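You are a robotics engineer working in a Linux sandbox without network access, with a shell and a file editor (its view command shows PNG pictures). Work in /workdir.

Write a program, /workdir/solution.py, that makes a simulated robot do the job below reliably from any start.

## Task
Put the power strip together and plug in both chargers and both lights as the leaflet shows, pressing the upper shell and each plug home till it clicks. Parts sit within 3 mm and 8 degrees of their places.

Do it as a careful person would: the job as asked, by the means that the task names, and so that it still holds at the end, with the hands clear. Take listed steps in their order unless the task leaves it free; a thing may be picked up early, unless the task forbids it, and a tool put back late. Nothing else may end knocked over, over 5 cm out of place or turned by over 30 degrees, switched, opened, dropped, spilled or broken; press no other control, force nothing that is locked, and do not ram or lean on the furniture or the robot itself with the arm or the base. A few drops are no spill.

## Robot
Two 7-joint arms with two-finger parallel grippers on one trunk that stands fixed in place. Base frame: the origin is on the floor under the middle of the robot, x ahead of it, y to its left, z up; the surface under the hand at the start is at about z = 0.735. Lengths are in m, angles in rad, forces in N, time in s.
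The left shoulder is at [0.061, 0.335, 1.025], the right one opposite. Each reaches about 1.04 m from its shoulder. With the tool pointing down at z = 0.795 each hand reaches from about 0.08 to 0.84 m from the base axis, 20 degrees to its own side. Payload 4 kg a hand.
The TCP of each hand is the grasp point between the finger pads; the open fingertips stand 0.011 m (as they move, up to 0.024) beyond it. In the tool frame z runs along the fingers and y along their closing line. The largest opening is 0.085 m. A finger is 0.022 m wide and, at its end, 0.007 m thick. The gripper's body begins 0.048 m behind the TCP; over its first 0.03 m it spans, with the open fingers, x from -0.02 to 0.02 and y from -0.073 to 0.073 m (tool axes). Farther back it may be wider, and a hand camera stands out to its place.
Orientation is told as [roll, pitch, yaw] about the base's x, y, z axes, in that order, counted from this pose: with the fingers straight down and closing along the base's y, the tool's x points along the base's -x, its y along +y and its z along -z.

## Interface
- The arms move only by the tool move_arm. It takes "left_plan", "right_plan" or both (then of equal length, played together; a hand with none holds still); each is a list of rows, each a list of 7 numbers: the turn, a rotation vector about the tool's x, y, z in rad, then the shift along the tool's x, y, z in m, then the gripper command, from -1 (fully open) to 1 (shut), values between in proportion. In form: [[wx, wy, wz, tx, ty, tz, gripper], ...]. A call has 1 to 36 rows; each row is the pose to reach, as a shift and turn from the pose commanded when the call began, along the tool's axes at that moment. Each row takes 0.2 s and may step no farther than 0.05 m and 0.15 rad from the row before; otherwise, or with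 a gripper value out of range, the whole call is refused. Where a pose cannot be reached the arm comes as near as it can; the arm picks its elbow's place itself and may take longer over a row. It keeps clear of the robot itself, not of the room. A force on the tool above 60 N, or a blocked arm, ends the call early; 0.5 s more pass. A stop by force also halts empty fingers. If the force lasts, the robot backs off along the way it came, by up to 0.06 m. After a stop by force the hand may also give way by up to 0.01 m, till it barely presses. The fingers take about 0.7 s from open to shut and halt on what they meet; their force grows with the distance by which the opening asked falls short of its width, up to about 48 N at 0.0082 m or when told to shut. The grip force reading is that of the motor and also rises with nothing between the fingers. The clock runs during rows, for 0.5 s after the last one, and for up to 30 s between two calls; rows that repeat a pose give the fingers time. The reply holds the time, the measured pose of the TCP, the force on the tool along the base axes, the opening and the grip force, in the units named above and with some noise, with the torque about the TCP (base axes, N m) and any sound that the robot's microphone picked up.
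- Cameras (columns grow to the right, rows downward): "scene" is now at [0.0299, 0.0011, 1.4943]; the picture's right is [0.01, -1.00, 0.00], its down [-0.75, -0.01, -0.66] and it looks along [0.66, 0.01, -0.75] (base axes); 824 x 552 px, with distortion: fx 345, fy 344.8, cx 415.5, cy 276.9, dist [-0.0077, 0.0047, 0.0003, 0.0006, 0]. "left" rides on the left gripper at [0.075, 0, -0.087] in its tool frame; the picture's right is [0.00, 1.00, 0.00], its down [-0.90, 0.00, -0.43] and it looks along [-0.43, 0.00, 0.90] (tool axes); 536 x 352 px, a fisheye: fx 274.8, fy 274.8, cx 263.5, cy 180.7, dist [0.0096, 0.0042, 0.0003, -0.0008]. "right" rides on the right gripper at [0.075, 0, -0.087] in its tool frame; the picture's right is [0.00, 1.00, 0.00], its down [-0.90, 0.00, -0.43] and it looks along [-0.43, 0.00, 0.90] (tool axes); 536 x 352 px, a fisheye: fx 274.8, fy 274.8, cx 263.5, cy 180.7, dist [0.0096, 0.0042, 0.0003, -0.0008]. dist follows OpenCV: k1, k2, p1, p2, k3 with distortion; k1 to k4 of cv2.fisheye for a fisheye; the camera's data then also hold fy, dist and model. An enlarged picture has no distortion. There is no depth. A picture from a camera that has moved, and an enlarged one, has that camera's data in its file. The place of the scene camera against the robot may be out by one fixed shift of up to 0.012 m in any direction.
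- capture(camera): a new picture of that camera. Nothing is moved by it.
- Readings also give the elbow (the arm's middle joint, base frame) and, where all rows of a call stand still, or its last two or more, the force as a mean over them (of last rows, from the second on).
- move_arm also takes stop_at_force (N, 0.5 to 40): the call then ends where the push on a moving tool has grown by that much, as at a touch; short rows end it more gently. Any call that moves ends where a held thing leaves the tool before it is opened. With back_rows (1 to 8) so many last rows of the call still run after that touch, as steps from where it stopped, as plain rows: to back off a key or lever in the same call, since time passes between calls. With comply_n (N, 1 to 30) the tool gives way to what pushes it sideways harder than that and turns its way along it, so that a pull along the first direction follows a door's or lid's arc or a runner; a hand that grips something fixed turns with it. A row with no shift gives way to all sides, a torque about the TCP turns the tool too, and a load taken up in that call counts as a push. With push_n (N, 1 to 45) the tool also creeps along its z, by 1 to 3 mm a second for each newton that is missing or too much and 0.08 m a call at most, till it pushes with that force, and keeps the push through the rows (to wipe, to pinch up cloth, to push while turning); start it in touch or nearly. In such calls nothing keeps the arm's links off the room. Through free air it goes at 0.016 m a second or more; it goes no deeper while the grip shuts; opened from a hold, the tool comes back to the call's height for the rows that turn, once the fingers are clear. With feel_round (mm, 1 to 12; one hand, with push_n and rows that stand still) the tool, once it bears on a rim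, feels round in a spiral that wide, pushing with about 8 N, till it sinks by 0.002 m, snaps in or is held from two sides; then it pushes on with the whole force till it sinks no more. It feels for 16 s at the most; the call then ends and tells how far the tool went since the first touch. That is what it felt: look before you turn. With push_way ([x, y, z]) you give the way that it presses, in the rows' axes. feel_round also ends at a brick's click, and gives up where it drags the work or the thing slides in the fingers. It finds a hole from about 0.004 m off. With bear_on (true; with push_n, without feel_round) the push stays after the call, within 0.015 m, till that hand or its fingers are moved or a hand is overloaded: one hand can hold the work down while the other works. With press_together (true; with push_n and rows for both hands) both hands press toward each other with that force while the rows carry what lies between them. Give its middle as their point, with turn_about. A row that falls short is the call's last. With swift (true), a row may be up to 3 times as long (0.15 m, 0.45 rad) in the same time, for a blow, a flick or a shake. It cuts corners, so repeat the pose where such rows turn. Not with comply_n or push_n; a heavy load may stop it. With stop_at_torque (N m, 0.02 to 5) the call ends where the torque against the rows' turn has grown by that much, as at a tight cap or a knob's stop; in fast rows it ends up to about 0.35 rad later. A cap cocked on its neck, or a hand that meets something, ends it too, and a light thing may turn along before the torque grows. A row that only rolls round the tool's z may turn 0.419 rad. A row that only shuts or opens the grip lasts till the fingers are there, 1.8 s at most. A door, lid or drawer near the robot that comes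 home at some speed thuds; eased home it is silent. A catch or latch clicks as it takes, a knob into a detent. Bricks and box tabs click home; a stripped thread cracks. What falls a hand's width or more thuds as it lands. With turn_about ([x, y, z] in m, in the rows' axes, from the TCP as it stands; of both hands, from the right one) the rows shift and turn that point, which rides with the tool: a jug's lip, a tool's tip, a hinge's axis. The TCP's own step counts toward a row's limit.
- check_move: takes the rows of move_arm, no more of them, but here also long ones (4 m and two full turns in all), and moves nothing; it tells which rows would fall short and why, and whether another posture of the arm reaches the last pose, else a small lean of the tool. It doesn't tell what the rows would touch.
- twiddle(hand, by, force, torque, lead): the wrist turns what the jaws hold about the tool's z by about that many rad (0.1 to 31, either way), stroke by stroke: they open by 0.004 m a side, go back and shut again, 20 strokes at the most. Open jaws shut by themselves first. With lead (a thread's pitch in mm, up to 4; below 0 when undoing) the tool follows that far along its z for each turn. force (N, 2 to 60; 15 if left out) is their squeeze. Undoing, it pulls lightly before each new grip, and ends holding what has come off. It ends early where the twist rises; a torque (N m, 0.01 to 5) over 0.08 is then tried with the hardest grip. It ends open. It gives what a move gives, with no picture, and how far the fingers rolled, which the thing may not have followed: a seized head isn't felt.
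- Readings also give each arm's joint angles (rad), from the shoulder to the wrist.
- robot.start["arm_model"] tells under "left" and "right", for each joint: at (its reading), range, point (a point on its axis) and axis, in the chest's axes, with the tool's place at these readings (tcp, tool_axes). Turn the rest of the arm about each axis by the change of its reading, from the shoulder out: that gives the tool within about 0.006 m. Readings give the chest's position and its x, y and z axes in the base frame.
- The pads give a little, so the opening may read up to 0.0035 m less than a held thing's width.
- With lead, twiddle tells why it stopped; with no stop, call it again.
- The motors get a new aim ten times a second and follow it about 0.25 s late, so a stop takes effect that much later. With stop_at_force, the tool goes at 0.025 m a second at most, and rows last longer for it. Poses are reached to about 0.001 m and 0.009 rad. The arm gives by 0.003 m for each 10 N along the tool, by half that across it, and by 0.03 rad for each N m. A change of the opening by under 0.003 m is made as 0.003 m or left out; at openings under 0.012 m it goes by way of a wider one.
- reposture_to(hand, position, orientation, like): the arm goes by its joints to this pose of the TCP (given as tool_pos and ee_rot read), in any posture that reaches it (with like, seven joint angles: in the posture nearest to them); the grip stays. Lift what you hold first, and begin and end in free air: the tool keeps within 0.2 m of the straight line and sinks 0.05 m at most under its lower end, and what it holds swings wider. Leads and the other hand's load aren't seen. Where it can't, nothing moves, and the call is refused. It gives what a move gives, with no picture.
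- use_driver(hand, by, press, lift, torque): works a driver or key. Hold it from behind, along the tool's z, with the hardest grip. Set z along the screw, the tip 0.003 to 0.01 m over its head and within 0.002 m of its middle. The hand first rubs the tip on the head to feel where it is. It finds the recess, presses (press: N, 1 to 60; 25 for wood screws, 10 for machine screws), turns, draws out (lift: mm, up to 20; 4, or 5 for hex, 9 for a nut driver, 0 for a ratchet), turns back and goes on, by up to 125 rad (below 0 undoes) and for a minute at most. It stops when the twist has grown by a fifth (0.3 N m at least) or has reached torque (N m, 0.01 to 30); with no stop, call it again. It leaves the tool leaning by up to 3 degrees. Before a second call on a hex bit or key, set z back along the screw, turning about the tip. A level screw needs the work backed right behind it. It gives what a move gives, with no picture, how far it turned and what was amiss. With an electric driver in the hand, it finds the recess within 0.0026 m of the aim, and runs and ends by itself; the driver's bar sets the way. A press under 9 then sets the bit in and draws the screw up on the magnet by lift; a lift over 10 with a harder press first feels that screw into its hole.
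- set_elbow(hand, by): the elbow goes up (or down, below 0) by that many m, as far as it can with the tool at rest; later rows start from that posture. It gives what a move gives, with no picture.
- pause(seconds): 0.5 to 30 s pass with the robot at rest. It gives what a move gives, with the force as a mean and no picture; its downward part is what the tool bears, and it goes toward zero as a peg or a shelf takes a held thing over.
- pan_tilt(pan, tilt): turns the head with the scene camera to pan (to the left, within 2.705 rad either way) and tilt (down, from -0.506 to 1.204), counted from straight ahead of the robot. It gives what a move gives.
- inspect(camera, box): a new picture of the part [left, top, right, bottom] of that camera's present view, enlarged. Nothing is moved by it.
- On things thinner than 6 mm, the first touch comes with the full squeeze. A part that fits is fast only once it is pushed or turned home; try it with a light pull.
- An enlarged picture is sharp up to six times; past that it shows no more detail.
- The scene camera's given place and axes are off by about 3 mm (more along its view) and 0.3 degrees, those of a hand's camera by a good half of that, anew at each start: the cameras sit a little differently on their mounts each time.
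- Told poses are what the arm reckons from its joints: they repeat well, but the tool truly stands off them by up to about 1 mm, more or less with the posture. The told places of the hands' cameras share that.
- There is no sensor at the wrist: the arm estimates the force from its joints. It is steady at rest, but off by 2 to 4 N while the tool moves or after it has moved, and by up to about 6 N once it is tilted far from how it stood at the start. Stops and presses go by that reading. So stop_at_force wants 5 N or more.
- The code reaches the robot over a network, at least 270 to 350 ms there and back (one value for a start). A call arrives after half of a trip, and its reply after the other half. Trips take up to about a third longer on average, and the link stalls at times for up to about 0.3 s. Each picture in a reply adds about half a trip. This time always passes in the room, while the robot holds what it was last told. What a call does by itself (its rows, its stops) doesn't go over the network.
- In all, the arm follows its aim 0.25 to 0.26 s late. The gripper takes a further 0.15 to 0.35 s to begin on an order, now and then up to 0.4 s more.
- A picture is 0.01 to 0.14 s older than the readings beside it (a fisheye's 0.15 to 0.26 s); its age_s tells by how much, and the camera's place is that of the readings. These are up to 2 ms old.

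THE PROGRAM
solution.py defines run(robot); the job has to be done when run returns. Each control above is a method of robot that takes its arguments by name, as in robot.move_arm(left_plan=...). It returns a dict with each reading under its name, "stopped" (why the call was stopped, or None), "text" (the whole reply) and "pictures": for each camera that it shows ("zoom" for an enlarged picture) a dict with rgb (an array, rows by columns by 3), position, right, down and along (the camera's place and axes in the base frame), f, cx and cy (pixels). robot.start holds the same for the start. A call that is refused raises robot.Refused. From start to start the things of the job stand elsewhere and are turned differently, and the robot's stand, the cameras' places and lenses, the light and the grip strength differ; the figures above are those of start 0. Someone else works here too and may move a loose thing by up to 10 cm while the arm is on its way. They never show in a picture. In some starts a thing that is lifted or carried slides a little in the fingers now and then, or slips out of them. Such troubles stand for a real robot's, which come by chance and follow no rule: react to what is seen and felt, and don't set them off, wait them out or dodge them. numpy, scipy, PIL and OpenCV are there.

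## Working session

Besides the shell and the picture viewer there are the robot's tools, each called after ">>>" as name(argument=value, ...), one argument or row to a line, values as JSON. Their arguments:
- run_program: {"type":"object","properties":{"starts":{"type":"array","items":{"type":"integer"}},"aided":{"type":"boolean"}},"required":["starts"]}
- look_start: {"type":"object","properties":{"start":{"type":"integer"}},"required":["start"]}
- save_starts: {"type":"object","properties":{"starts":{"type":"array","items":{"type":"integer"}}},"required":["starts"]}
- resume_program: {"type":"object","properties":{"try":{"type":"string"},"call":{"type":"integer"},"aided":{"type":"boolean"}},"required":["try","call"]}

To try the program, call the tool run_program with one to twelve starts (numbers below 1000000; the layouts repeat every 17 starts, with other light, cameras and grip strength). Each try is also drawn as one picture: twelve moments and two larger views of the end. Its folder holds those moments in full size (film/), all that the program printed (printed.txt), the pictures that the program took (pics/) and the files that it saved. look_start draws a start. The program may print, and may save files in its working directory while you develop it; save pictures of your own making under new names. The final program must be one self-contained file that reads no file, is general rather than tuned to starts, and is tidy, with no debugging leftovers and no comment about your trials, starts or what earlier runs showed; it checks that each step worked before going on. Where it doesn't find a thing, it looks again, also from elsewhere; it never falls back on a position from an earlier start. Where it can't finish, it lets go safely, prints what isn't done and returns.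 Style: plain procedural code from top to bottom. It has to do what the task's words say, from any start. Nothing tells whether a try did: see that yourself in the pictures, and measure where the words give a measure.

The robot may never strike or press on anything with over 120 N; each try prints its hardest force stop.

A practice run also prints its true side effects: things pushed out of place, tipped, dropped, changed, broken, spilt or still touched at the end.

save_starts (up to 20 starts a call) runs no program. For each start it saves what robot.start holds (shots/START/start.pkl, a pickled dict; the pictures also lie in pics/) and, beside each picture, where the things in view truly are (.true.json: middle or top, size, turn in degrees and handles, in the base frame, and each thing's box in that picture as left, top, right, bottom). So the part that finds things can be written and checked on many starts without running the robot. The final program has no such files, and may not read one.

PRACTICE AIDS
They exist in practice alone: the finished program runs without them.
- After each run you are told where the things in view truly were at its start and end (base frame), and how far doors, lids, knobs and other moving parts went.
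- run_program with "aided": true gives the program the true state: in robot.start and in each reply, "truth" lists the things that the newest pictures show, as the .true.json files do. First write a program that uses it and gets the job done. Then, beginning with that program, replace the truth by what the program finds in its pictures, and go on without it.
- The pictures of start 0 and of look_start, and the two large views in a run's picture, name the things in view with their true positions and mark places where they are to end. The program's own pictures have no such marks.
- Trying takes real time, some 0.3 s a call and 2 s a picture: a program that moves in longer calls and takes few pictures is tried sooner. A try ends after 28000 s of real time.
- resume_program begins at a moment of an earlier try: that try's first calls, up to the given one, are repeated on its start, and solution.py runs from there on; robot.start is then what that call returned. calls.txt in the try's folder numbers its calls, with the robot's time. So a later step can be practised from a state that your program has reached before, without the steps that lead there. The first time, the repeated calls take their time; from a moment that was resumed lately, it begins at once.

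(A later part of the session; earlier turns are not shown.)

View /tmp/a.png

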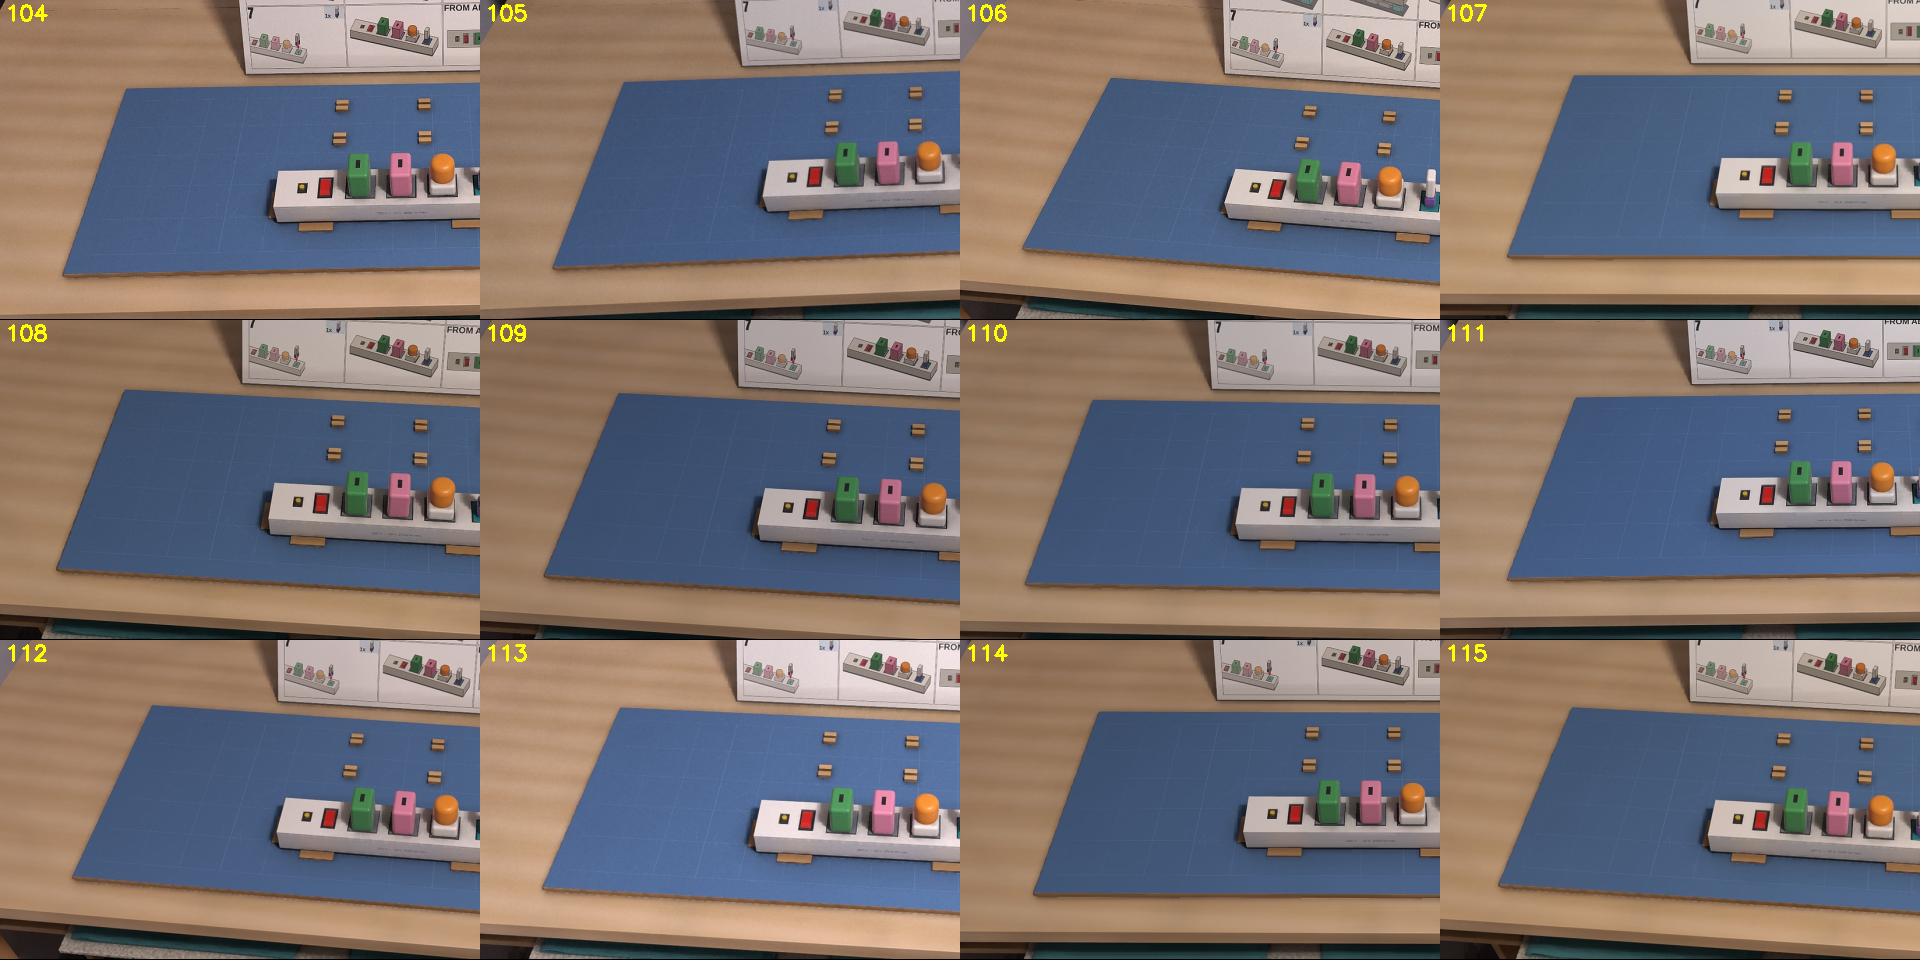

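View /workdir/runs/038_start106/film.png

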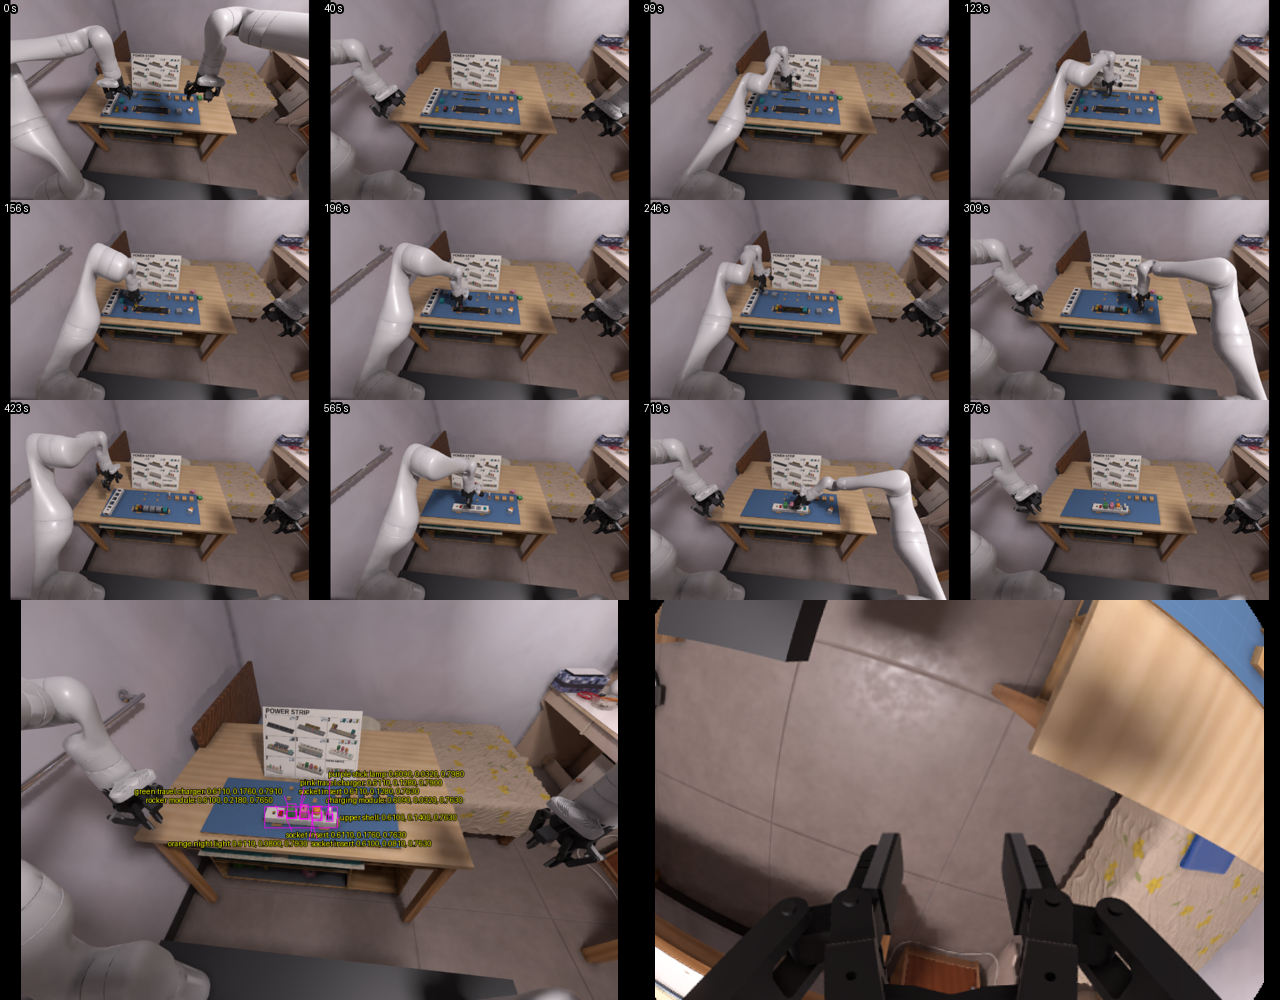

